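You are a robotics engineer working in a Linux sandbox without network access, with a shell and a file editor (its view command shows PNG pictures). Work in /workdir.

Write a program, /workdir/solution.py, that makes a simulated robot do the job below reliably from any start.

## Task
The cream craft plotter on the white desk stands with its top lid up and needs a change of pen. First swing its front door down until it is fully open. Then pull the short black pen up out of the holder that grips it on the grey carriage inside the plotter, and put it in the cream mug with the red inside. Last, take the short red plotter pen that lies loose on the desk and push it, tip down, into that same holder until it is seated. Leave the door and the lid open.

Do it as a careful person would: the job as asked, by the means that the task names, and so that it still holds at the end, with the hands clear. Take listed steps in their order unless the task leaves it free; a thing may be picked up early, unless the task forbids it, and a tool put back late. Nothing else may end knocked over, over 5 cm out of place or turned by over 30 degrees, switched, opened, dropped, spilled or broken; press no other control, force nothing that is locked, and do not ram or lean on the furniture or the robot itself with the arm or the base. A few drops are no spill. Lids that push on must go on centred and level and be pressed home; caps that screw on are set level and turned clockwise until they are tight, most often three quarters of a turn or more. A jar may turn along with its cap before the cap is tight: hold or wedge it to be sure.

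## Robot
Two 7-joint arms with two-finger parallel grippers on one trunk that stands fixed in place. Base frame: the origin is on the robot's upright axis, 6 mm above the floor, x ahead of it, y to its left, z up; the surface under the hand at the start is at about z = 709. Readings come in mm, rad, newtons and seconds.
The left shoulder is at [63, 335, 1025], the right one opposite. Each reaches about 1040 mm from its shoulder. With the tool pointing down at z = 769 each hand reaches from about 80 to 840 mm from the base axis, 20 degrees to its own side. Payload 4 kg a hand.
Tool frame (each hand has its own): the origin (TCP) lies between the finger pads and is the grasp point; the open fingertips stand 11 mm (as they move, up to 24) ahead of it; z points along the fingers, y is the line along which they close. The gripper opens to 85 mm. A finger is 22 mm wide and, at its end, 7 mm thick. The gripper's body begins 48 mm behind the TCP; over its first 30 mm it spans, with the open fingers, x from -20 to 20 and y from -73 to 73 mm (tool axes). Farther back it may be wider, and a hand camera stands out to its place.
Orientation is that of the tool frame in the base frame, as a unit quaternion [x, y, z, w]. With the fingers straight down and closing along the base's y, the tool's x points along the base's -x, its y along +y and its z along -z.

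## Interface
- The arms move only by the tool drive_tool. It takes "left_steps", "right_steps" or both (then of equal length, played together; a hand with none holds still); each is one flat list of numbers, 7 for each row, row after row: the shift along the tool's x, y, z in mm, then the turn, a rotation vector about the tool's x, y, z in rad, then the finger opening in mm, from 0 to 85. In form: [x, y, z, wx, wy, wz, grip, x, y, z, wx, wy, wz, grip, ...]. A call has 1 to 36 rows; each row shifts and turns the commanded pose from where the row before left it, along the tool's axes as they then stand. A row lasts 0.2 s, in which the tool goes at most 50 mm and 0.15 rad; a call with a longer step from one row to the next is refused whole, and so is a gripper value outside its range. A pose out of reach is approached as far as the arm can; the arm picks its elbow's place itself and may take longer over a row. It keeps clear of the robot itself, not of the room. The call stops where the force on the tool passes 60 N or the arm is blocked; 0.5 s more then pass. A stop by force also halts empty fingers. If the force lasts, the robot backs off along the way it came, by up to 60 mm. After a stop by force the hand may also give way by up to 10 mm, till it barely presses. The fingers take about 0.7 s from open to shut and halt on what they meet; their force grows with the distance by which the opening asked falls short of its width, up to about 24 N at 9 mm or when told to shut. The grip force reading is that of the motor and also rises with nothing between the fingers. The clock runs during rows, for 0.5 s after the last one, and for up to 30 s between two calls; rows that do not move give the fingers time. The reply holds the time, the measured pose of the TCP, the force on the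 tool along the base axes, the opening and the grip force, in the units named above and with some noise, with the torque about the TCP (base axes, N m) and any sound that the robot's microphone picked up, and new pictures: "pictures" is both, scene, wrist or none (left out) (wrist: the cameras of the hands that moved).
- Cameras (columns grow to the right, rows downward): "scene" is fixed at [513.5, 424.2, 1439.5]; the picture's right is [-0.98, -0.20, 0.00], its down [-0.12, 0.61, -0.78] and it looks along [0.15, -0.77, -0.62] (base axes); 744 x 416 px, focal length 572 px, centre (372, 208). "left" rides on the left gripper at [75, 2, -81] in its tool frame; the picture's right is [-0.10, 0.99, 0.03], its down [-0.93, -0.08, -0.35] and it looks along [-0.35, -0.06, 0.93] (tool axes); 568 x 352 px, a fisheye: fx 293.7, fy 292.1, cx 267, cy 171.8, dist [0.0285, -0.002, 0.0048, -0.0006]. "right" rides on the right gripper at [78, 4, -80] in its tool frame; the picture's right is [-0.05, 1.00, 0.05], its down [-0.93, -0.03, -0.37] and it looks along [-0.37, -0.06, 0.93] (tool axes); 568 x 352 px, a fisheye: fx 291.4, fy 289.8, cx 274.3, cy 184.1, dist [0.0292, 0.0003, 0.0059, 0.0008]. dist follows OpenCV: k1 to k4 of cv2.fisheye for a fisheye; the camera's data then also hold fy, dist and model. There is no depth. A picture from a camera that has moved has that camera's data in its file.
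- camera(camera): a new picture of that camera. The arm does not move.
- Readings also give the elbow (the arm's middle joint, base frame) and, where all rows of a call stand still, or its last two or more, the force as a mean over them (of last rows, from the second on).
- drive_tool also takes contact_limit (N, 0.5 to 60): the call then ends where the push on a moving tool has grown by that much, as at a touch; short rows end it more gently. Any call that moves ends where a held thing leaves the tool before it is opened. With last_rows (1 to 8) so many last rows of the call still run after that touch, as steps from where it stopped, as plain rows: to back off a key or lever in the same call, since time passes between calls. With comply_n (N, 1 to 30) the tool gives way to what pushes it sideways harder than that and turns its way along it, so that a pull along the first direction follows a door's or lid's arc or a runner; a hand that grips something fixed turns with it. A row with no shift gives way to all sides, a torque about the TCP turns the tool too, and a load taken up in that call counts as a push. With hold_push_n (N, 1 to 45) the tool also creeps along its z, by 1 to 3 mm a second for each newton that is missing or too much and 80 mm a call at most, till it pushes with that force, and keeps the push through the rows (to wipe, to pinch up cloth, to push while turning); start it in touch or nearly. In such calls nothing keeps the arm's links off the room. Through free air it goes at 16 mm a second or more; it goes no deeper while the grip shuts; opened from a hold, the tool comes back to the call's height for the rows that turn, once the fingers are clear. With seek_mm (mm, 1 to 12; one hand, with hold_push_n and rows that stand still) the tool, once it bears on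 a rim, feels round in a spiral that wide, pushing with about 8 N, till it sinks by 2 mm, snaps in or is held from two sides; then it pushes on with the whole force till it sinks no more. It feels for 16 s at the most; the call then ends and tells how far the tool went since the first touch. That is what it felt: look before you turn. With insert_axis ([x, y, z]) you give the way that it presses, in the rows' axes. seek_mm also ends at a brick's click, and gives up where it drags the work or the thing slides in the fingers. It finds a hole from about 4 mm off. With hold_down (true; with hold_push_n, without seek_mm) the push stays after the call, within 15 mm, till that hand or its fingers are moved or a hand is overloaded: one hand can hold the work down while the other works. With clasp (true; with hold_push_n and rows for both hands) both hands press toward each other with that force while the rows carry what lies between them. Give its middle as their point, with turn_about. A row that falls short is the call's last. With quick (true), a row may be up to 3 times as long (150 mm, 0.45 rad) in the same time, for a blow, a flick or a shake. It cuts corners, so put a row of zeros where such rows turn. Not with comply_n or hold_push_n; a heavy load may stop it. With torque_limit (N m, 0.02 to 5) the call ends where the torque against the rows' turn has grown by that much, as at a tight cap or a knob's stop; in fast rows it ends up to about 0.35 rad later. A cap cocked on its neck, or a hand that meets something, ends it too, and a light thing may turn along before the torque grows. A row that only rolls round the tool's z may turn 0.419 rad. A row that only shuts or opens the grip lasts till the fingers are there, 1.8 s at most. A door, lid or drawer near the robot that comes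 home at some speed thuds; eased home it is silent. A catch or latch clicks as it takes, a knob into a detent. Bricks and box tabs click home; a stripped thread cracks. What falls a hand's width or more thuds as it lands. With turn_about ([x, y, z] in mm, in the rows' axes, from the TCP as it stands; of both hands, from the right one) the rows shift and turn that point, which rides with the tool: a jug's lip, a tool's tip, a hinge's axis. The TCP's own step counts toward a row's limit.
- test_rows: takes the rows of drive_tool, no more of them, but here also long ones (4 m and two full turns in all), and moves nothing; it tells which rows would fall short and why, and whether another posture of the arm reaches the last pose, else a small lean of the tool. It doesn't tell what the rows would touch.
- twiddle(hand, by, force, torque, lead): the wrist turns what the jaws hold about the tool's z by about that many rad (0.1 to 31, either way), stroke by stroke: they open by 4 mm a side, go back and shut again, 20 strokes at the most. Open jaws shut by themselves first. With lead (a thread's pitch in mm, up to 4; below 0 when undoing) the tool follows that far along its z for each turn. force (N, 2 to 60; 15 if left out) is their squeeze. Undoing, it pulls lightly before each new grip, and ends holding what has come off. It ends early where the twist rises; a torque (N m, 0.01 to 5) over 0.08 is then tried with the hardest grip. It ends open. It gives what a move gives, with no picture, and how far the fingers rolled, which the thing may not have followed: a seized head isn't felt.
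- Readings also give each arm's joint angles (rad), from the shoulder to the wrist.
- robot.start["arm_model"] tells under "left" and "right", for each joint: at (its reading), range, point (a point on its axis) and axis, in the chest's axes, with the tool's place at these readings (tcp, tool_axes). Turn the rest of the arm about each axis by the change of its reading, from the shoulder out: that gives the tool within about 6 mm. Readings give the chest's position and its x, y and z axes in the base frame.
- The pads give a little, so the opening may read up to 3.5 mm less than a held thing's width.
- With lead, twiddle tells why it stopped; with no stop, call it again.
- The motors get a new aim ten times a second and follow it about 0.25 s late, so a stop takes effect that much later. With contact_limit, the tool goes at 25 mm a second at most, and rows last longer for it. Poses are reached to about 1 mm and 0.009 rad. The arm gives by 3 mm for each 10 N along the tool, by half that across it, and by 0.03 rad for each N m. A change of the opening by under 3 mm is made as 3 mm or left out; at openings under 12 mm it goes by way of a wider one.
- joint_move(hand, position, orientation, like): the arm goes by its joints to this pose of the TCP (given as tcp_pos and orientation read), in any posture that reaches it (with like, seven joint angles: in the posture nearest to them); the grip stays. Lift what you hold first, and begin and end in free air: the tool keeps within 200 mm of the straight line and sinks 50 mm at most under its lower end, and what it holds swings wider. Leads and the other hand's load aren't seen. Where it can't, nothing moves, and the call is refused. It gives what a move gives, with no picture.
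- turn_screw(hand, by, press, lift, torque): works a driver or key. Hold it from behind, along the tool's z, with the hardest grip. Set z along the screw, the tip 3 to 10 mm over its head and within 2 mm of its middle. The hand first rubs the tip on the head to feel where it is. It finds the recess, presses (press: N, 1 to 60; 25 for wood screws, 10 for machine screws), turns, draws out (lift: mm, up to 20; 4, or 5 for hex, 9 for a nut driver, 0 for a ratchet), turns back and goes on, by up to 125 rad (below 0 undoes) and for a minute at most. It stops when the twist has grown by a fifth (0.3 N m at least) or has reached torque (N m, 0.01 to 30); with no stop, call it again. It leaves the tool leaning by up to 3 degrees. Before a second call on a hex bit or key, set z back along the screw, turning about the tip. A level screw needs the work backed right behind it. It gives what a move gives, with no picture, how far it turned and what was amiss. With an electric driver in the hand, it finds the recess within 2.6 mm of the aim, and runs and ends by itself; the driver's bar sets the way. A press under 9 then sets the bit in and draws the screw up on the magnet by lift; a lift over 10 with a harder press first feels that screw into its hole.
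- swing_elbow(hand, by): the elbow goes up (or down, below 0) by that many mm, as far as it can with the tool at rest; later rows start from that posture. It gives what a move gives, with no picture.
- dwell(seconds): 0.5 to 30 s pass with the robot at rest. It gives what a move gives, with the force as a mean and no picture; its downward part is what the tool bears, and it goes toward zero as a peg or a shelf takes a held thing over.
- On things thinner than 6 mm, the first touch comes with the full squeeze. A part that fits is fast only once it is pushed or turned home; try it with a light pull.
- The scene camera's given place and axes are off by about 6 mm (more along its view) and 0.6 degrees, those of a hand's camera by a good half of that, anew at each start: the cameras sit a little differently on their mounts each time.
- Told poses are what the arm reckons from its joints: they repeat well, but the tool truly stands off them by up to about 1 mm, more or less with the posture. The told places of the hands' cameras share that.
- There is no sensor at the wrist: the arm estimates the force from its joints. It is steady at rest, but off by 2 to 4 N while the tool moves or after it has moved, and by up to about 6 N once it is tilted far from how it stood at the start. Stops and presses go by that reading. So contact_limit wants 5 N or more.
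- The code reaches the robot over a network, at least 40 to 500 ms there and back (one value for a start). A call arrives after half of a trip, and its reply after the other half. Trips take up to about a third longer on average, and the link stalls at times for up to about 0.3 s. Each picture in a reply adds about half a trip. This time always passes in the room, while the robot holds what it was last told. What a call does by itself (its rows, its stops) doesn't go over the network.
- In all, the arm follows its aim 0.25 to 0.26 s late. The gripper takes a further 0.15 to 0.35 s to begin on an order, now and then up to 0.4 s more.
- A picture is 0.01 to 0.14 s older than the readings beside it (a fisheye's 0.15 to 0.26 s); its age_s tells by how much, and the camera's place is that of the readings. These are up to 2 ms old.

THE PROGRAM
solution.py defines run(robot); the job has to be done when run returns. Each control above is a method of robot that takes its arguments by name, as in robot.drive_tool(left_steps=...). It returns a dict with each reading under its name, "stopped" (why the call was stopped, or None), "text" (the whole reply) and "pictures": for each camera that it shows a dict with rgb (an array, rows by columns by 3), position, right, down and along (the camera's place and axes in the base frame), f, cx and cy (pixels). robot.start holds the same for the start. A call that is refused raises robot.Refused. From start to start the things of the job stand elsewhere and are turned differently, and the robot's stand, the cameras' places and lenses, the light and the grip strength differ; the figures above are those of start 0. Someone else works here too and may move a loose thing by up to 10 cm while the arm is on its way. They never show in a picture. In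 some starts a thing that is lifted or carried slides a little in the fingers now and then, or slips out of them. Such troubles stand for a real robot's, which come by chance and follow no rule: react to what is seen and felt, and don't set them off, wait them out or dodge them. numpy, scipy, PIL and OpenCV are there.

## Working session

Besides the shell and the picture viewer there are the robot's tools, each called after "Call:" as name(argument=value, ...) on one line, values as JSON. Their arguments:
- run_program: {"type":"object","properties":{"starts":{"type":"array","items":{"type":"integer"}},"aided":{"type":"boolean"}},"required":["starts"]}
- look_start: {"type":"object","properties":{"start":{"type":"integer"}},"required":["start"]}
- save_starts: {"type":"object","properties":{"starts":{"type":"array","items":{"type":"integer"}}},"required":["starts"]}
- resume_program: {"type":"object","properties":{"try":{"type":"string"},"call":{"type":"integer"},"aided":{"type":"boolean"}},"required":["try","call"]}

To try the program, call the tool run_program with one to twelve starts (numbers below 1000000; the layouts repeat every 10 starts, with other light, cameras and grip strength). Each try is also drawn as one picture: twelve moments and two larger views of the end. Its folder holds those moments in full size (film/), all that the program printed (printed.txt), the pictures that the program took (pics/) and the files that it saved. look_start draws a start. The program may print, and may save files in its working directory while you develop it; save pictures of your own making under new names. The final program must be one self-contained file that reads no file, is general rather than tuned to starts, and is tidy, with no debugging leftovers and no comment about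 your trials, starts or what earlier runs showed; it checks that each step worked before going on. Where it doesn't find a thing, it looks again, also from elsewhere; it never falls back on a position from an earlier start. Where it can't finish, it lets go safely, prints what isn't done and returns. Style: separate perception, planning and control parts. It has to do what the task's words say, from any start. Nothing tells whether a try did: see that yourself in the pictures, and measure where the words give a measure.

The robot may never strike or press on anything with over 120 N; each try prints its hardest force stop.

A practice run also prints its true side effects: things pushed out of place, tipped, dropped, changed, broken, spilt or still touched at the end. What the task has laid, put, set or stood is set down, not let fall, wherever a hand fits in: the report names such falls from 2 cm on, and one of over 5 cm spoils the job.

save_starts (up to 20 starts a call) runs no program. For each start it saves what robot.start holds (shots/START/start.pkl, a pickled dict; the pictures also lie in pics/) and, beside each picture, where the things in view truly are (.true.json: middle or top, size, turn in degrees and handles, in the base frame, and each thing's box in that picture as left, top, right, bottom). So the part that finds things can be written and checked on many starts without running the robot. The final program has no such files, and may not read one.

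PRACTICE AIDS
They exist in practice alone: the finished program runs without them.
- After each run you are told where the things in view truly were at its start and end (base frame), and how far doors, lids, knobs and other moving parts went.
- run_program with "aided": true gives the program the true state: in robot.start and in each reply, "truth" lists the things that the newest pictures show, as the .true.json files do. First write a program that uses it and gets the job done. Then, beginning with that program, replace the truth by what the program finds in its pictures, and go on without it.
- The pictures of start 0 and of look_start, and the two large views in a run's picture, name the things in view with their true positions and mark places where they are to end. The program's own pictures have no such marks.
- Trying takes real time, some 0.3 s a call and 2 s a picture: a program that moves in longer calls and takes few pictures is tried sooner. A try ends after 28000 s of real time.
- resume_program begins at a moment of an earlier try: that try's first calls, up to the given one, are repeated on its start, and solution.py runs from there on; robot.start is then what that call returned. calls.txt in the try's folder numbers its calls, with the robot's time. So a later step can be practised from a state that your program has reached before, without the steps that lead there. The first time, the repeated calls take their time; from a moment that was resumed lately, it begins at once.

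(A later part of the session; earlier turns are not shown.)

View /workdir/dev/o.png

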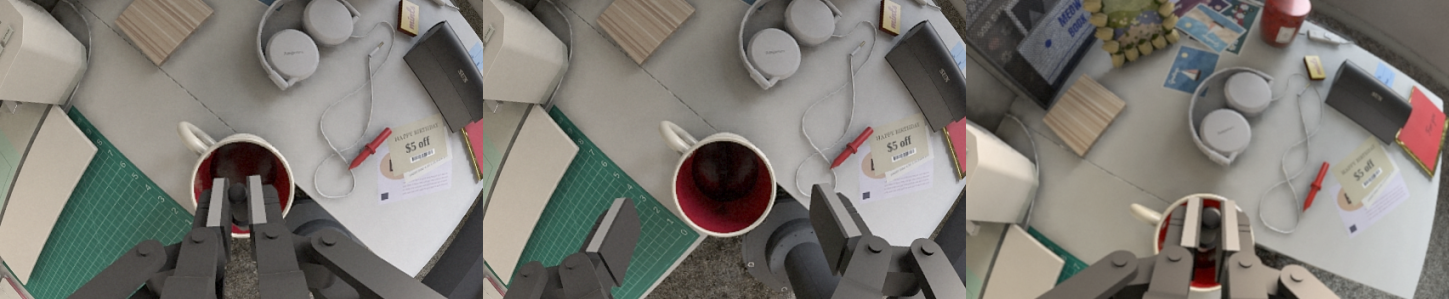

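```bash
cd /workdir && ls && wc -l src/* dev/* && cat dev/build.sh && cat src/p0_geometry.py src/p1_vision.py
```

```text
__pycache__
dev
pics
runs
shots
solution.py
src
start0
     144 src/p0_geometry.py
     270 src/p1_vision.py
     332 src/p2_things.py
     189 src/p3_planning.py
     203 src/p3b_plans.py
     126 src/p4_control.py
     357 src/p5_job.py
   12437 dev/all_left.png
   13240 dev/all_right.png
   13121 dev/all_scene.png
       2 dev/build.sh
      62 dev/bundle.py
       6 dev/cal.pkl
      32 dev/cam.py
      34 dev/collect.py
      67 dev/common.py
      11 dev/door1.py
      24 dev/door2.py
      25 dev/exp0.py
       5 dev/exp1.py
      17 dev/exp2.py
      15 dev/g1.py
      11 dev/g2.py
       8 dev/g3.py
      17 dev/grip.py
      56 dev/hooks.py
      79 dev/layouts.pkl
      58 dev/lib0.py
      14 dev/mont.py
    2437 dev/o.png
      17 dev/resume.py
      12 dev/t.py
      21 dev/t_all.py
      12 dev/t_cal.py
      26 dev/t_pads.py
       9 dev/t_pen.py
      31 dev/t_plan.py
      17 dev/t_plotter.py
      17 dev/tab.py
   43561 total
#!/bin/bash
cd /workdir; cat src/p*.py "$@" > solution.py; python3 -m py_compile solution.py; wc -l solution.py
"""Change the pen of a craft plotter with a two-armed robot.

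The parts are: geometry, perception, planning, control and the job itself.
Lengths are in mm, angles in rad and forces in N, in the base frame unless said otherwise.
"""
import copy
import functools
import itertools
from dataclasses import dataclass, replace

import cv2
import numpy as np
from scipy.optimize import least_squares
from scipy.spatial import ConvexHull
from scipy.spatial.transform import Rotation

# ======================================================================================
# Geometry
# ======================================================================================

DEG = np.pi / 180
UP = np.array([0.0, 0.0, 1.0])


class Failure(Exception):
    """A step of the job can't be done."""


def unit(v):
    v = np.asarray(v, float)
    return v / (np.linalg.norm(v, axis=-1, keepdims=True) + 1e-12)


def wrap(angle):
    return (angle + np.pi) % (2 * np.pi) - np.pi


def heading(yaw):
    return np.array([np.cos(yaw), np.sin(yaw), 0.0])


def yaw_of(v):
    return np.arctan2(v[1], v[0])


def rotation(vector):
    return Rotation.from_rotvec(vector).as_matrix()


def rotation_vector(matrix):
    return Rotation.from_matrix(matrix).as_rotvec()


def swing(a, b):
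    """The smallest rotation, as a vector, that takes direction a to direction b."""
    axis = np.cross(a, b)
    return unit(axis) * np.arctan2(np.linalg.norm(axis), a @ b)


def axes(z, x):
    """Right-handed axes with the given z, and with x as near as can be to the given x."""
    z = unit(z)
    x = unit(x - z * (z @ x))
    return np.column_stack([x, np.cross(z, x), z])


def aim(yaw, dip, roll=0.0):
    """Tool axes with the fingers toward yaw, dip below level; unrolled, the camera is on top."""
    ahead = heading(yaw)
    upright = axes(ahead * np.cos(dip) - UP * np.sin(dip), ahead * np.sin(dip) + UP * np.cos(dip))
    return upright @ rotation(UP * roll)


@dataclass(frozen=True)
class Pose:
    R: np.ndarray
    p: np.ndarray

    def world(self, points):
        return np.asarray(points, float) @ self.R.T + self.p

    def local(self, points):
        return (np.asarray(points, float) - self.p) @ self.R

    def shifted(self, by):
        return Pose(self.R, self.p + by)

    def inverse(self):
        return Pose(self.R.T, -self.p @ self.R)

    def __matmul__(self, other):
        return Pose(self.R @ other.R, self.world(other.p))


def level_pose(x, y, z, yaw):
    return Pose(rotation(UP * yaw), np.array([x, y, z], float))


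def placing(R, tool_point, place):
    """The pose with axes R that brings a point given in the tool frame to a place."""
    return Pose(R, place - R @ np.asarray(tool_point, float))


def box(xs, ys, zs):
    return np.array(list(itertools.product(xs, ys, zs)), float)


def ring(radius, z, count=24):
    t = np.arange(count) * 2 * np.pi / count
    return np.column_stack([radius * np.cos(t), radius * np.sin(t), np.full(count, z)])


def lathed(*profile):
    """A solid of revolution about z, from pairs of a radius and a height."""
    return np.vstack([ring(radius, z) for radius, z in profile])


def knuckle(opening):
    """The y and z, in the tool frame, of the joint that carries a finger."""
    y = opening / 2 + 7.5
    return y, np.sqrt(57.5**2 - (y - 13.2) ** 2) - 77.5


def fingertip(opening):
    """How far the fingertips stand ahead of the TCP."""
    return knuckle(opening)[1] + 44.5


def finger_solids(opening):
    """The two pads and then their links, as convex solids in the tool frame."""
    y, z = knuckle(opening)

    def link(half_width, radius, *joints):
        return np.vstack([ring(radius, x, 8)[:, [2, 0, 1]] + [0, *joint]
                          for x in (-half_width, half_width) for joint in joints])

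    side = [box((-11, 11), (y - 7.5, y - 1), (z + 7, fingertip(opening))),
            link(7.5, 2, (y + 2, z + 35), (y + 2, z), (y + 7, z)),
            link(7.5, 6, (y, z), (y + 18, z - 6.5)),
            link(19.5, 6, (y, z), (13.2, -77.5)),
            link(13.5, 6, (y + 18, z - 6.5), (57 + opening / 17, -64 - opening / 3.6))]
    return [solid * [1, sign, 1] for solid in side for sign in (1, -1)]


# ======================================================================================
# Perception: cameras and outline fitting
# ======================================================================================


class View:
    """One picture with its camera's pose and lens; tool and opening are those of its hand."""

    def __init__(self, picture, tool=None, opening=None):
        u, _, vt = np.linalg.svd(np.column_stack([picture[k] for k in ("right", "down", "along")]))
        self.told = self.pose = Pose(u @ vt, np.array(picture["position"], float))
        self.tool, self.opening = tool, opening
        self.rgb = cv2.GaussianBlur(np.asarray(picture["rgb"], np.float32), (0, 0), 0.7)
        self.focal = np.array([picture["f"], picture.get("fy", picture["f"])], float)
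        self.centre = np.array([picture["cx"], picture["cy"]], float)
        self.angles = np.linspace(0, 1.45, 1500)
        if picture.get("model") == "fisheye":
            self.radii = self.angles * np.polyval([*picture["dist"][::-1], 1], self.angles**2)
        else:
            self.radii = np.tan(self.angles)
        self.channels = {}

    def correct(self, error):
        """Allow for the mount's error: a shift and a rotation vector in the camera's axes."""
        self.pose = self.told @ Pose(rotation(error[3:]), error[:3])
        return self

    def project(self, points):
        q = self.pose.local(points)
        off_axis = np.hypot(q[..., 0], q[..., 1]) + 1e-9
        radius = np.interp(np.arctan2(off_axis, q[..., 2]), self.angles, self.radii)
        return q[..., :2] * (radius / off_axis)[..., None] * self.focal + self.centre

    def shows(self, pixels, margin=2):
        size = np.array(self.rgb.shape[1::-1])
        return np.all((pixels >= margin) & (pixels <= size - 1 - margin), axis=-1)

    def sample(self, channel, pixels):
        """A channel's values at pixels, an array of rows by columns by 2."""
        if channel not in self.channels:
            self.channels[channel] = channel(self.rgb).astype(np.float32)
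        return cv2.remap(self.channels[channel], pixels.astype(np.float32), None,
                         cv2.INTER_LINEAR, borderMode=cv2.BORDER_REPLICATE)


def greenness(rgb):
    """High on the blue-green of the cutting mat, low on greys, cream and yellow-green."""
    r, g, b = np.moveaxis(rgb, -1, 0)
    return np.minimum(np.minimum(g - r, 3 * (b - r) + 0.2 * g), 6 * (g - b) + 0.3 * g) / (g + 15)


def redness(rgb):
    """High on pure red, low on pink, orange, brown and everything pale."""
    r, g, b = np.moveaxis(rgb, -1, 0)
    return (r - np.maximum(g, b)) / (r + 20)


def red_excess(rgb):
    return (rgb[..., 0] - rgb[..., 1:].mean(-1)) / 150


def lightness(rgb):
    return np.sqrt(rgb.mean(-1) / 40)


def brightness(rgb):
    """Low on black alone: strong colours count as bright."""
    return np.sqrt(rgb.max(-1) / 40)


def paleness(rgb):
    """High on white and cream, low on black and on strong colours."""
    return np.sqrt(rgb.min(-1) / 40)


class Cone:
    """The directions in which an eye sees a convex solid.

    A solid of two vertices is a lone edge, with its inside on the right as seen.
    """

    def __init__(self, eye, solid):
        self.eye = eye
        rays = unit(solid - eye)
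        flat = rays @ axes(rays.mean(0), np.array([0.61, 0.7, 0.37]))
        flat = flat[:, :2] / np.maximum(flat[:, 2:], 0.02)
        self.first = cv2.convexHull((1000 * flat).astype(np.float32), returnPoints=False)[:, 0]
        self.second = np.roll(self.first, -1)
        if len(solid) == 2:
            self.first, self.second = np.array([[0], [1]])
        sides = np.cross(rays[self.second], rays[self.first])
        self.spans = np.arctan2(np.linalg.norm(sides, axis=1),
                                np.sum(rays[self.first] * rays[self.second], axis=1))
        self.outward = unit(sides)

    def covers(self, points, margin=0.0):
        inside = np.all(unit(points - self.eye) @ self.outward.T < margin, axis=-1)
        return inside & (len(self.outward) > 1)


def in_sight(view, points, hiders=(), margin=0.012):
    """Which points the view shows, clear of its own fingers and of the hiding solids."""
    hiders = list(hiders)
    if view.tool is not None:
        hiders += [view.tool.world(solid) for solid in finger_solids(view.opening)]
    seen = view.shows(view.project(points))
    for solid in hiders:
        seen &= ~Cone(view.pose.p, solid).covers(points, margin)
    return seen


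@dataclass
class Model:
    """A thing as a union of convex solids that depends on some parameters, and its look."""
    solids: object        # parameters -> list of vertex arrays
    channel: object       # rgb -> the values in which the thing stands out
    contrast: float       # the least step at its outline, below 0 if it is the darker side
    hiders: tuple = ()    # solids that may stand before it
    spacing: float = 3.0  # pixels between the points of its outline


class Outline:
    """Points along the outline of a model in one view, tied to the model's vertices."""

    def __init__(self, view, model, params):
        self.view, self.model = view, model
        solids = model.solids(params)
        vertices = np.vstack(solids)
        cones = [Cone(view.pose.p, solid) for solid in solids]
        parts, base = [], 0
        for solid, cone in zip(solids, cones):
            ends = np.cumsum(cone.spans)
            at = np.arange(0.001, ends[-1], model.spacing / view.focal[0])
            side = np.searchsorted(ends, at)
            share = (ends[side] - at) / (cone.spans[side] + 1e-12)
            mix = np.zeros((len(at), len(vertices)))
            mix[np.arange(len(at)), base + cone.first[side]] = share
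            mix[np.arange(len(at)), base + cone.second[side]] = 1 - share
            outer = np.ones(len(at), bool)
            for other in cones:
                if other is not cone:
                    outer &= ~other.covers(mix @ vertices, 0.004)
            parts.append((mix[outer], cone.outward[side][outer]))
            base += len(solid)
        mix, outward = (np.vstack(column) for column in zip(*parts))
        points = mix @ vertices
        seen = in_sight(view, points, model.hiders)
        self.mix, self.points = mix[seen], points[seen]
        self.normals = unit(view.project(self.points + outward[seen]) - view.project(self.points))
        self.share_in_sight = seen.sum() / max(len(seen), 1)

    def agreement(self, shifts, width):
        """For each shift of the model, the mean step across its outline, from -1 to 1."""
        pixels = self.view.project(self.points + shifts[:, None])
        inside, outside = (self.view.sample(self.model.channel, pixels + side * self.normals)
                           for side in (-width, width))
        step = np.tanh((inside - outside) / (4 * self.model.contrast))
        return np.mean(step * self.view.shows(pixels), axis=1)

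    def snap(self, reach):
        """Find the best edge within reach pixels of each point, and how far to trust it."""
        blur = max(0.7, reach / 8)
        offsets = np.arange(-reach - 3, reach + 3.1, 0.5)
        pixels = self.view.project(self.points)
        across = pixels[:, None] + offsets[:, None] * self.normals[:, None]
        along = (self.normals[:, ::-1] * [1, -1])[:, None]
        profile = np.mean([self.view.sample(self.model.channel, across + k * along)
                           for k in (-1, 0, 1)], axis=0)
        profile = cv2.GaussianBlur(profile, (0, 1), 2 * blur)
        step = -np.gradient(profile, 0.5, axis=1) * (2.5 + 2 * blur) / self.model.contrast
        peak = (step >= np.roll(step, 1, 1)) & (step > np.roll(step, -1, 1))
        nearness = np.exp(-((offsets / reach) ** 2)) * (abs(offsets) <= reach)
        merit = np.sqrt(np.maximum(step, 0)) * peak * nearness
        rows, best = np.arange(len(step)), np.clip(merit.argmax(1), 1, len(offsets) - 2)
        low, top, high = (step[rows, best + k] for k in (-1, 0, 1))
        fine = np.clip((high - low) / (2 * (2 * top - low - high) + 1e-9), -1, 1)
        self.edges = pixels + (offsets[best] + 0.5 * fine)[:, None] * self.normals
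        self.trust = np.clip(top / 2, 0, 1) * (merit[rows, best] > 0)

    def misses(self, vertices):
        return np.sum((self.view.project(self.mix @ vertices) - self.edges) * self.normals, axis=1)


def outlines(views, model, params):
    found = [Outline(view, model, params) for view in views]
    return [outline for outline in found if len(outline.points) > 4]


def search(views, model, params, shifts, width):
    """How well the model's outline agrees with the views, for each of the shifts."""
    scores = [outline.agreement(shifts, width) for outline in outlines(views, model, params)]
    return np.sum(scores, axis=0) / len(views) + np.zeros(len(shifts))


def fit(views, model, guess, spread, reaches, prior=None):
    """Move the parameters until the model's outline lies on the edges in the views.

    The spread tells how far each parameter may be from its prior value, which is the guess
    unless given. Edges are sought within each of the reaches in turn, in pixels. Blur lets a
    thing seem larger or smaller all round, so the width of that halo is fitted too.
    Returns the parameters and the share of the outline that lies on an edge.
    """
    prior = np.append(guess if prior is None else prior, 0.0)
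    spread = np.append(np.maximum(spread, 1e-6), 1.0)
    scaled = (np.append(guess, 0.0) - prior) / spread

    def misses(x):
        params = prior + x * spread
        vertices = np.vstack(model.solids(params[:-1]))
        return np.concatenate([outline.misses(vertices) for outline in found]) + params[-1]

    def residuals(x):
        miss = misses(x) / (reach / 4)
        return np.concatenate([trust * np.sign(miss) * np.sqrt(np.log1p(miss**2)), 2 * x])

    for reach in reaches:
        found = outlines(views, model, (prior + scaled * spread)[:-1])
        if not found:
            return np.array(guess, float), 0.0
        for outline in found:
            outline.snap(reach)
        trust = np.concatenate([outline.trust for outline in found])
        scaled = least_squares(residuals, scaled, method="lm", max_nfev=15 * len(scaled)).x
    on_edge = (abs(misses(scaled)) < 1.5) & (trust >= 0.5)
    return (prior + scaled * spread)[:-1], float(on_edge.mean())


def lattice(xs, ys, zs, step):
    """Points that fill the given ranges."""
    return box(*[np.arange(low, high + step / 2, step) for low, high in (xs, ys, zs)])


def level_grid(centre, reach, step):
    """A level square of points round a centre, as rows by columns by 3."""
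    x, y = np.meshgrid(*[np.arange(-reach, reach + step / 2, step)] * 2)
    return np.stack([x, y, np.zeros_like(x)], axis=-1) + centre


def patches(mask, least):
    """The connected parts of a mask that have at least so many cells, largest first."""
    count, labels, stats, _ = cv2.connectedComponentsWithStats(mask.astype(np.uint8))
    order = sorted(range(1, count), key=lambda i: -stats[i, cv2.CC_STAT_AREA])
    return [labels == i for i in order if stats[i, cv2.CC_STAT_AREA] >= least]


def mount_error(views):
    """How a hand's camera truly sits, from where its views show the pads of its open fingers."""
    mounts = [view.tool.inverse() @ view.told for view in views]
    mount = Pose(Rotation.from_matrix([one.R for one in mounts]).mean().as_matrix(),
                 np.mean([one.p for one in mounts], axis=0))
    own = [copy.copy(view) for view in views]
    for view in own:
        view.pose, view.tool = mount, None
    opening = np.mean([view.opening for view in views])
    y, z = knuckle(opening)
    pad = np.vstack([box((-10.8, 10.8), (y - 7.2, y - 5.6), (z + 7.2, z + 41.5)),
                     box((-7.8, 7.8), (y - 7.2, y - 5.6), [z + 44.5])])

    def seeming_pads(error):
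        move = mount @ Pose(rotation(error[3:]), error[:3]).inverse() @ mount.inverse()
        return [move.world(pad * [1, side, 1]) for side in (1, -1)]

    model = Model(seeming_pads, brightness, -0.05, tuple(finger_solids(opening)[4:]))
    shifts = lattice((-10, 10), (-10, 10), (-10, 10), 1.0)
    shift = shifts[search(own, model, np.zeros(6), -shifts @ mount.R.T, 2).argmax()]
    error, on_edge = fit(own, model, np.append(shift, np.zeros(3)), [3.5] * 3 + [0.006] * 3,
                         reaches=(4, 3, 2, 2), prior=np.zeros(6))
    return error if on_edge > 0.5 else None
```

```bash
cd /workdir && cat src/p2_things.py
```

```text
# ======================================================================================
# Perception: the things of the job
# ======================================================================================

MAT_THICKNESS = 2.0


@dataclass(frozen=True)
class Mat:
    """The cutting mat before the plotter. Its frame is on the desk, x pointing to the wall."""
    frame: Pose
    depth: float
    width: float

    @property
    def params(self):
        return np.array([*self.frame.p, yaw_of(self.frame.R[:, 0]), self.depth, self.width])


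def mat_solids(params):
    depth, width = params[4:6]
    return [level_pose(*params[:4]).world(
        box((-depth / 2, depth / 2), (-width / 2, width / 2), (0, MAT_THICKNESS)))]


def find_mat(views):
    """Find the mat at the height at which the views agree best on where it is green."""
    best = (0.0, None, None)
    for height in np.arange(620.0, 801.0, 10.0):
        grid = level_grid(np.array([650.0, 100.0, height]), 640, 8.0)
        pixels = [view.project(grid) for view in views]
        votes = sum((view.sample(greenness, at) > 0.2) & view.shows(at)
                    for view, at in zip(views, pixels))
        for patch in patches(votes > 0, 400)[:1]:
            if votes[patch].mean() > best[0]:
                best = (votes[patch].mean(), grid[patch], height)
    if best[1] is None:
        return None
    corners = cv2.boxPoints(cv2.minAreaRect(best[1][:, :2].astype(np.float32)))
    short, long = sorted((corners[1] - corners[0], corners[2] - corners[1]), key=np.linalg.norm)
    middle = corners.mean(0)
    guess = [*middle, best[2], yaw_of(short * np.sign(short @ middle)),
             np.linalg.norm(short), np.linalg.norm(long)]
    params, _ = fit(views, Model(mat_solids, greenness, 0.1, spacing=6), guess,
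                    [40, 40, 30, 0.2, 40, 40], reaches=(24, 16, 12))
    plausible = 180 < params[4] < 370 and 1.1 * params[4] < params[5] < 540
    return Mat(level_pose(*params[:4]), *params[4:]) if plausible else None


def refine_mat(views, mat):
    params, on_edge = fit(views, Model(mat_solids, greenness, 0.1, spacing=6), mat.params,
                          [30, 30, 30, 0.1, 30, 30], reaches=(24, 16, 8, 4, 2, 2))
    return Mat(level_pose(*params[:4]), *params[4:]) if on_edge > 0.6 else None


@dataclass(frozen=True)
class Plotter:
    """The plotter. Its frame is on the desk under the middle of the door, x pointing inward."""
    frame: Pose
    scale: np.ndarray
    door_angle: float

    HINGE = 19.0
    BED = 22.0
    DOOR_TOP = 118.0
    BAY_END = 176.4
    TOP = 129.0
    FULLY_OPEN = 88 * DEG
    HOLDER_HOME = (61.0, -128.5, 69.3)
    HOLDER_SIDE = 18.6
    HOLDER_HEIGHT = 29.2
    HOLDER_TRAVEL = 8.5

    @staticmethod
    def of(params):
        return Plotter(level_pose(*params[:4]), params[4] + np.array([params[5], 0, params[6]]),
                       params[7])

    @staticmethod
    def behind(mat):
        """A first guess: the shut plotter along the mat's far edge."""
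        return Plotter(mat.frame @ level_pose(mat.depth / 2 + 20, -20, 0, 0), np.ones(3), 0.0)

    @property
    def yaw(self):
        return yaw_of(self.frame.R[:, 0])

    @property
    def params(self):
        depth, width, height = self.scale
        return np.array([*self.frame.p, self.yaw, width, depth - width, height - width,
                         self.door_angle])

    def at(self, points):
        """Where points of a plotter of nominal size are on this one."""
        return self.frame.world(np.asarray(points, float) * self.scale)

    def on_door(self, points, angle):
        """Where points that turn with the door are, when it is open by an angle."""
        hinge = self.HINGE * UP
        return self.at(Pose(rotation([0, -angle, 0]), hinge).world(points - hinge))

    def bears(self, point):
        """Whether the point is over the bed or the open door, and so not over the desk."""
        x, y, _ = self.frame.local(point) / self.scale
        return x > self.HINGE - self.DOOR_TOP and abs(y) < self.BAY_END


def plotter_solids(params):
    """The door, the raised lid and two edges of the right housing, all lighter than beside."""
    plotter = Plotter.of(params)
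    width = (2.6 - Plotter.BAY_END, Plotter.BAY_END - 2.6)
    door = box((-2.3, 3.1), width, (15.5, Plotter.DOOR_TOP))
    lid = np.vstack([box((x, x + 6), width, [z]) for x, z in ((125.3, 125.8), (130.3, 257))])
    foot, corner, back = plotter.at([[x, -Plotter.BAY_END, z]
                                     for x, z in ((-4, 25), (-4, Plotter.TOP), (125, Plotter.TOP))])
    return [plotter.on_door(door, plotter.door_angle), plotter.at(lid),
            np.array([foot, corner]), np.array([corner, back])]


def find_plotter(views, expected, size_known):
    """Find the plotter near where it is expected, and how far its door is open."""
    model = Model(plotter_solids, lightness, 0.04, spacing=6)
    shifts = lattice((-60, 60), (-60, 60), (0, 0), 4.0)
    tries = []
    for turn, angle in itertools.product(np.arange(-8, 9, 2) * DEG, np.arange(0, 89, 11) * DEG):
        params = replace(expected, door_angle=angle).params
        params[3] += turn
        scores = search(views, replace(model, spacing=16), params, shifts, 4)
        params[:3] += shifts[scores.argmax()]
        tries.append((scores.max(), params))
    size_spread = [0.002] * 3 if size_known else [0.1, 0.01, 0.01]
    params, on_edge = fit(views, model, max(tries, key=lambda one: one[0])[1],
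                          [20, 20, 0.3, 0.1, *size_spread, 0.2], reaches=(14, 8, 4, 2, 2))
    return Plotter.of(params) if on_edge > 0.65 else None


@dataclass(frozen=True)
class Pen:
    """A plotter pen by its middle, where the collar is, and the direction of its tip."""
    middle: np.ndarray
    direction: np.ndarray
    scale: float

    RADIUS = 5.2
    COLLAR = 8.3
    LYING_DIP = -4.5 * DEG

    @property
    def half_length(self):
        return 41.0 * self.scale

    @property
    def tip(self):
        return self.middle + self.half_length * self.direction

    @property
    def lying_frame(self):
        return Pose(axes(self.direction, UP), self.middle)

    def carried(self, pose):
        """The pen, given in the frame of a pose, in the frame outside it."""
        return Pen(pose.world(self.middle), pose.R @ self.direction, self.scale)

    def solids(self):
        """The rear part, the collar and the front part."""
        frame = Pose(axes(self.direction, np.array([0.61, 0.37, 0.7])), self.middle)
        parts = (lathed((self.RADIUS, -41), (self.RADIUS, -3.5)),
                 lathed((self.COLLAR, -3.5), (self.COLLAR, 0.3)),
                 lathed((self.RADIUS, 0.3), (self.RADIUS, 28), (0.6, 41)))
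        return [frame.world(part * self.scale) for part in parts]


@dataclass(frozen=True)
class Ink:
    """How a pen of one colour stands out."""
    name: str
    channel: object
    contrast: float


BLACK = Ink("black", brightness, -0.04)
RED = Ink("red", red_excess, 0.04)


def carriage_solids(plotter, holder):
    """The dark slider beside the holder, and the pale bar that sticks out of it to the front."""
    frame = Pose(plotter.frame.R, holder)
    return [frame.world(solid * plotter.scale) for solid in (
        box((-10.7, 10.7), (-35.4, -10.7), (-11, 15.8)), box((-50, -13), (-33, -16), (-5, 9)))]


def find_holder(views, plotter):
    """The middle of the pen holder's mouth, wherever the carriage and its slider stand."""
    home = plotter.at(Plotter.HOLDER_HOME)

    def dark_parts(holder):
        y = plotter.frame.local(holder)[1] / plotter.scale[1]
        return [carriage_solids(plotter, holder)[0],
                plotter.at(box((117, 130), (y - 40, y - 13.6), (45, 104.5)))]

    def model_at(holder):
        pen = Pen(holder, -UP, plotter.scale[1])
        return Model(dark_parts, brightness, -0.04,
                     (carriage_solids(plotter, holder)[1], *pen.solids()[:2]))

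    tries = []
    for travel in range(0, 281, 20):
        start = home + travel * plotter.frame.R[:, 1]
        shifts = lattice((-10, 10), (-10, 10), (0, 0), 2.0) @ plotter.frame.R.T
        scores = search(views, model_at(start), start, shifts, 3)
        tries.append((scores.max(), start + shifts[scores.argmax()]))
    holder = max(tries, key=lambda one: one[0])[1]
    slid = [holder + by * plotter.frame.R[:, 0] for by in range(-36, 37, 3)]
    holder = max(slid, key=lambda one: search(views, model_at(one), one, np.zeros((1, 3)), 3)[0])
    holder, on_edge = fit(views, model_at(holder), holder, [6, 6, 0.7], reaches=(6, 4, 2, 2))
    return holder if on_edge > 0.5 else None


def find_holder_pen(views, plotter, holder, ink):
    """The pen of this colour that stands in the holder, however deep."""
    def solids(middle):
        return Pen(middle, -UP, plotter.scale[1]).solids()[:2]

    model = Model(solids, ink.channel, ink.contrast, spacing=2)
    shifts = lattice((-2, 2), (-2, 2), (-2, 36 if ink is RED else 20), 1.0)
    guess = holder + shifts[search(views, model, holder, shifts, 2).argmax()]
    middle, on_edge = fit(views, model, guess, [2, 2, 5], reaches=(4, 3, 2, 2))
    shaft = middle + np.linspace(8, 34, 10)[None, :, None] * UP
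    red = np.median([view.sample(redness, view.project(shaft)) for view in views]) > 0.25
    return Pen(middle, -UP, plotter.scale[1]) if on_edge > 0.55 and red == (ink is RED) else None


def collar_gap(view, pen):
    """How much of the standing red pen shows between its collar and the holder's rim."""
    depths = np.arange(-15, 35, 0.25)
    near_side = pen.middle + 6 * unit((view.pose.p - pen.middle) * [1, 1, 0])
    red = view.sample(red_excess, view.project(near_side - depths[None, :, None] * UP))[0]
    return depths[np.argmax((red < 0.3 * np.median(red[depths < 0])) & (depths > 0))]


def lying_pen(params):
    x, y, z, yaw, dip, scale = params
    return Pen(np.array([x, y, z]), aim(yaw, dip)[:, 2], scale)


def pen_shapes(view, ink, centre, reach):
    """The middle and the yaw of each patch round a centre that could be a lying pen."""
    grid = level_grid(centre, reach, 1.5)
    pixels = view.project(grid)
    mask = view.sample(redness, pixels) > 0.25
    if ink is BLACK:
        level = view.sample(brightness, pixels)
        mask = ~mask & (level < 0.78 * cv2.morphologyEx(level, cv2.MORPH_CLOSE, np.ones((17, 17))))
        mask = cv2.morphologyEx(mask.astype(np.uint8), cv2.MORPH_OPEN, np.ones((3, 3))) > 0
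    mask = (mask & view.shows(pixels)).astype(np.uint8)
    for patch in patches(cv2.morphologyEx(mask, cv2.MORPH_CLOSE, np.ones((3, 3))), 130):
        points = grid[patch]
        variances, directions = np.linalg.eigh(np.cov(points[:, :2].T))
        width, length = np.sqrt(12 * variances)
        if 35 < length < 115 and width < min(32, length / 2):
            yield points.mean(0), yaw_of(directions[:, 1])


def find_lying_pen(views, ink, centre, reach, scale):
    """The pen that lies within reach of a centre, with its middle at that height."""
    model = Model(lambda params: lying_pen(params).solids(), ink.channel, ink.contrast, spacing=2)
    shapes = [shape for view in views for shape in pen_shapes(view, ink, centre, reach)]
    shifts = lattice((-20, 20), (-20, 20), (0, 0), 1.5)
    tries = []
    for (middle, yaw), flip in itertools.product(shapes, (0, np.pi)):
        params = np.array([*middle, yaw + flip, Pen.LYING_DIP, scale])
        scores = search(views, replace(model, spacing=5), params, shifts, 2)
        params[:3] += shifts[scores.argmax()]
        tries.append((scores.max(), params))
    found = []
    for _, guess in sorted(tries, key=lambda one: -one[0])[:6]:
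        params, on_edge = fit(views, model, guess, [10, 10, 0.3, 0.3, 0.01, 0.03], (6, 4, 2, 2))
        score = search(views, model, params, np.zeros((1, 3)), 1.5)[0]
        if on_edge > 0.75 and score > 0.35:
            found.append((on_edge + score, lying_pen(params)))
    return max(found, key=lambda one: one[0])[1] if found else None


def confirm_lying_pen(view, ink, pen):
    """The pen's exact place in a close view, or None if it no longer lies there."""
    model = Model(lambda params: lying_pen(params).solids(), ink.channel, ink.contrast, spacing=2)
    guess = np.array([*pen.middle, yaw_of(pen.direction), -np.arcsin(pen.direction[2]), pen.scale])
    params, on_edge = fit([view], model, guess, [3, 3, 0.2, 0.05, 0.002, 0.003], (6, 4, 2, 2))
    stayed = on_edge > 0.65 and np.linalg.norm(params[:3] - pen.middle) < 5
    return lying_pen(params) if stayed else None


@dataclass(frozen=True)
class Mug:
    """The mug by the middle and the inner radius of its mouth."""
    mouth: np.ndarray
    radius: float

    FLOOR = 9.0


def find_mug(views, centre, reach, known=None):
    """The mug whose mouth is within reach of a centre: a wide red disc in a pale rim."""
    model = Model(lambda params: [ring(params[3], 0, 48) + params[:3]], paleness, -0.12)
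    grid = level_grid(centre, reach, 4.0)
    rises = (0, 0) if known else (-16, 16)
    shifts = lattice((-28, 28), (-28, 28), rises, 4.0)
    spread = [20, 20, 0.2, 0.2] if known else [20, 20, 10, 5]
    found = []
    for view in views:
        pixels = view.project(grid)
        for patch in patches((view.sample(redness, pixels) > 0.25) & view.shows(pixels), 40)[:4]:
            guess = np.append(grid[patch].mean(0), known.radius if known else 42.0)
            guess[:3] += shifts[search(views, model, guess, shifts, 5).argmax()]
            params, on_edge = fit(views, model, guess, spread, reaches=(12, 8, 4, 2))
            score = search(views, model, params, np.zeros((1, 3)), 2)[0]
            if on_edge > 0.85 and 37 < params[3] < 54 and abs(params[2] - centre[2]) < 25:
                found.append((score, Mug(params[:3], params[3])))
    return max(found, key=lambda one: one[0])[1] if found else None




@dataclass
class Scene:
    """What is known of the workplace so far."""
    mat: Mat
    plotter: Plotter
    holder: np.ndarray = None
    mug: Mug = None
```

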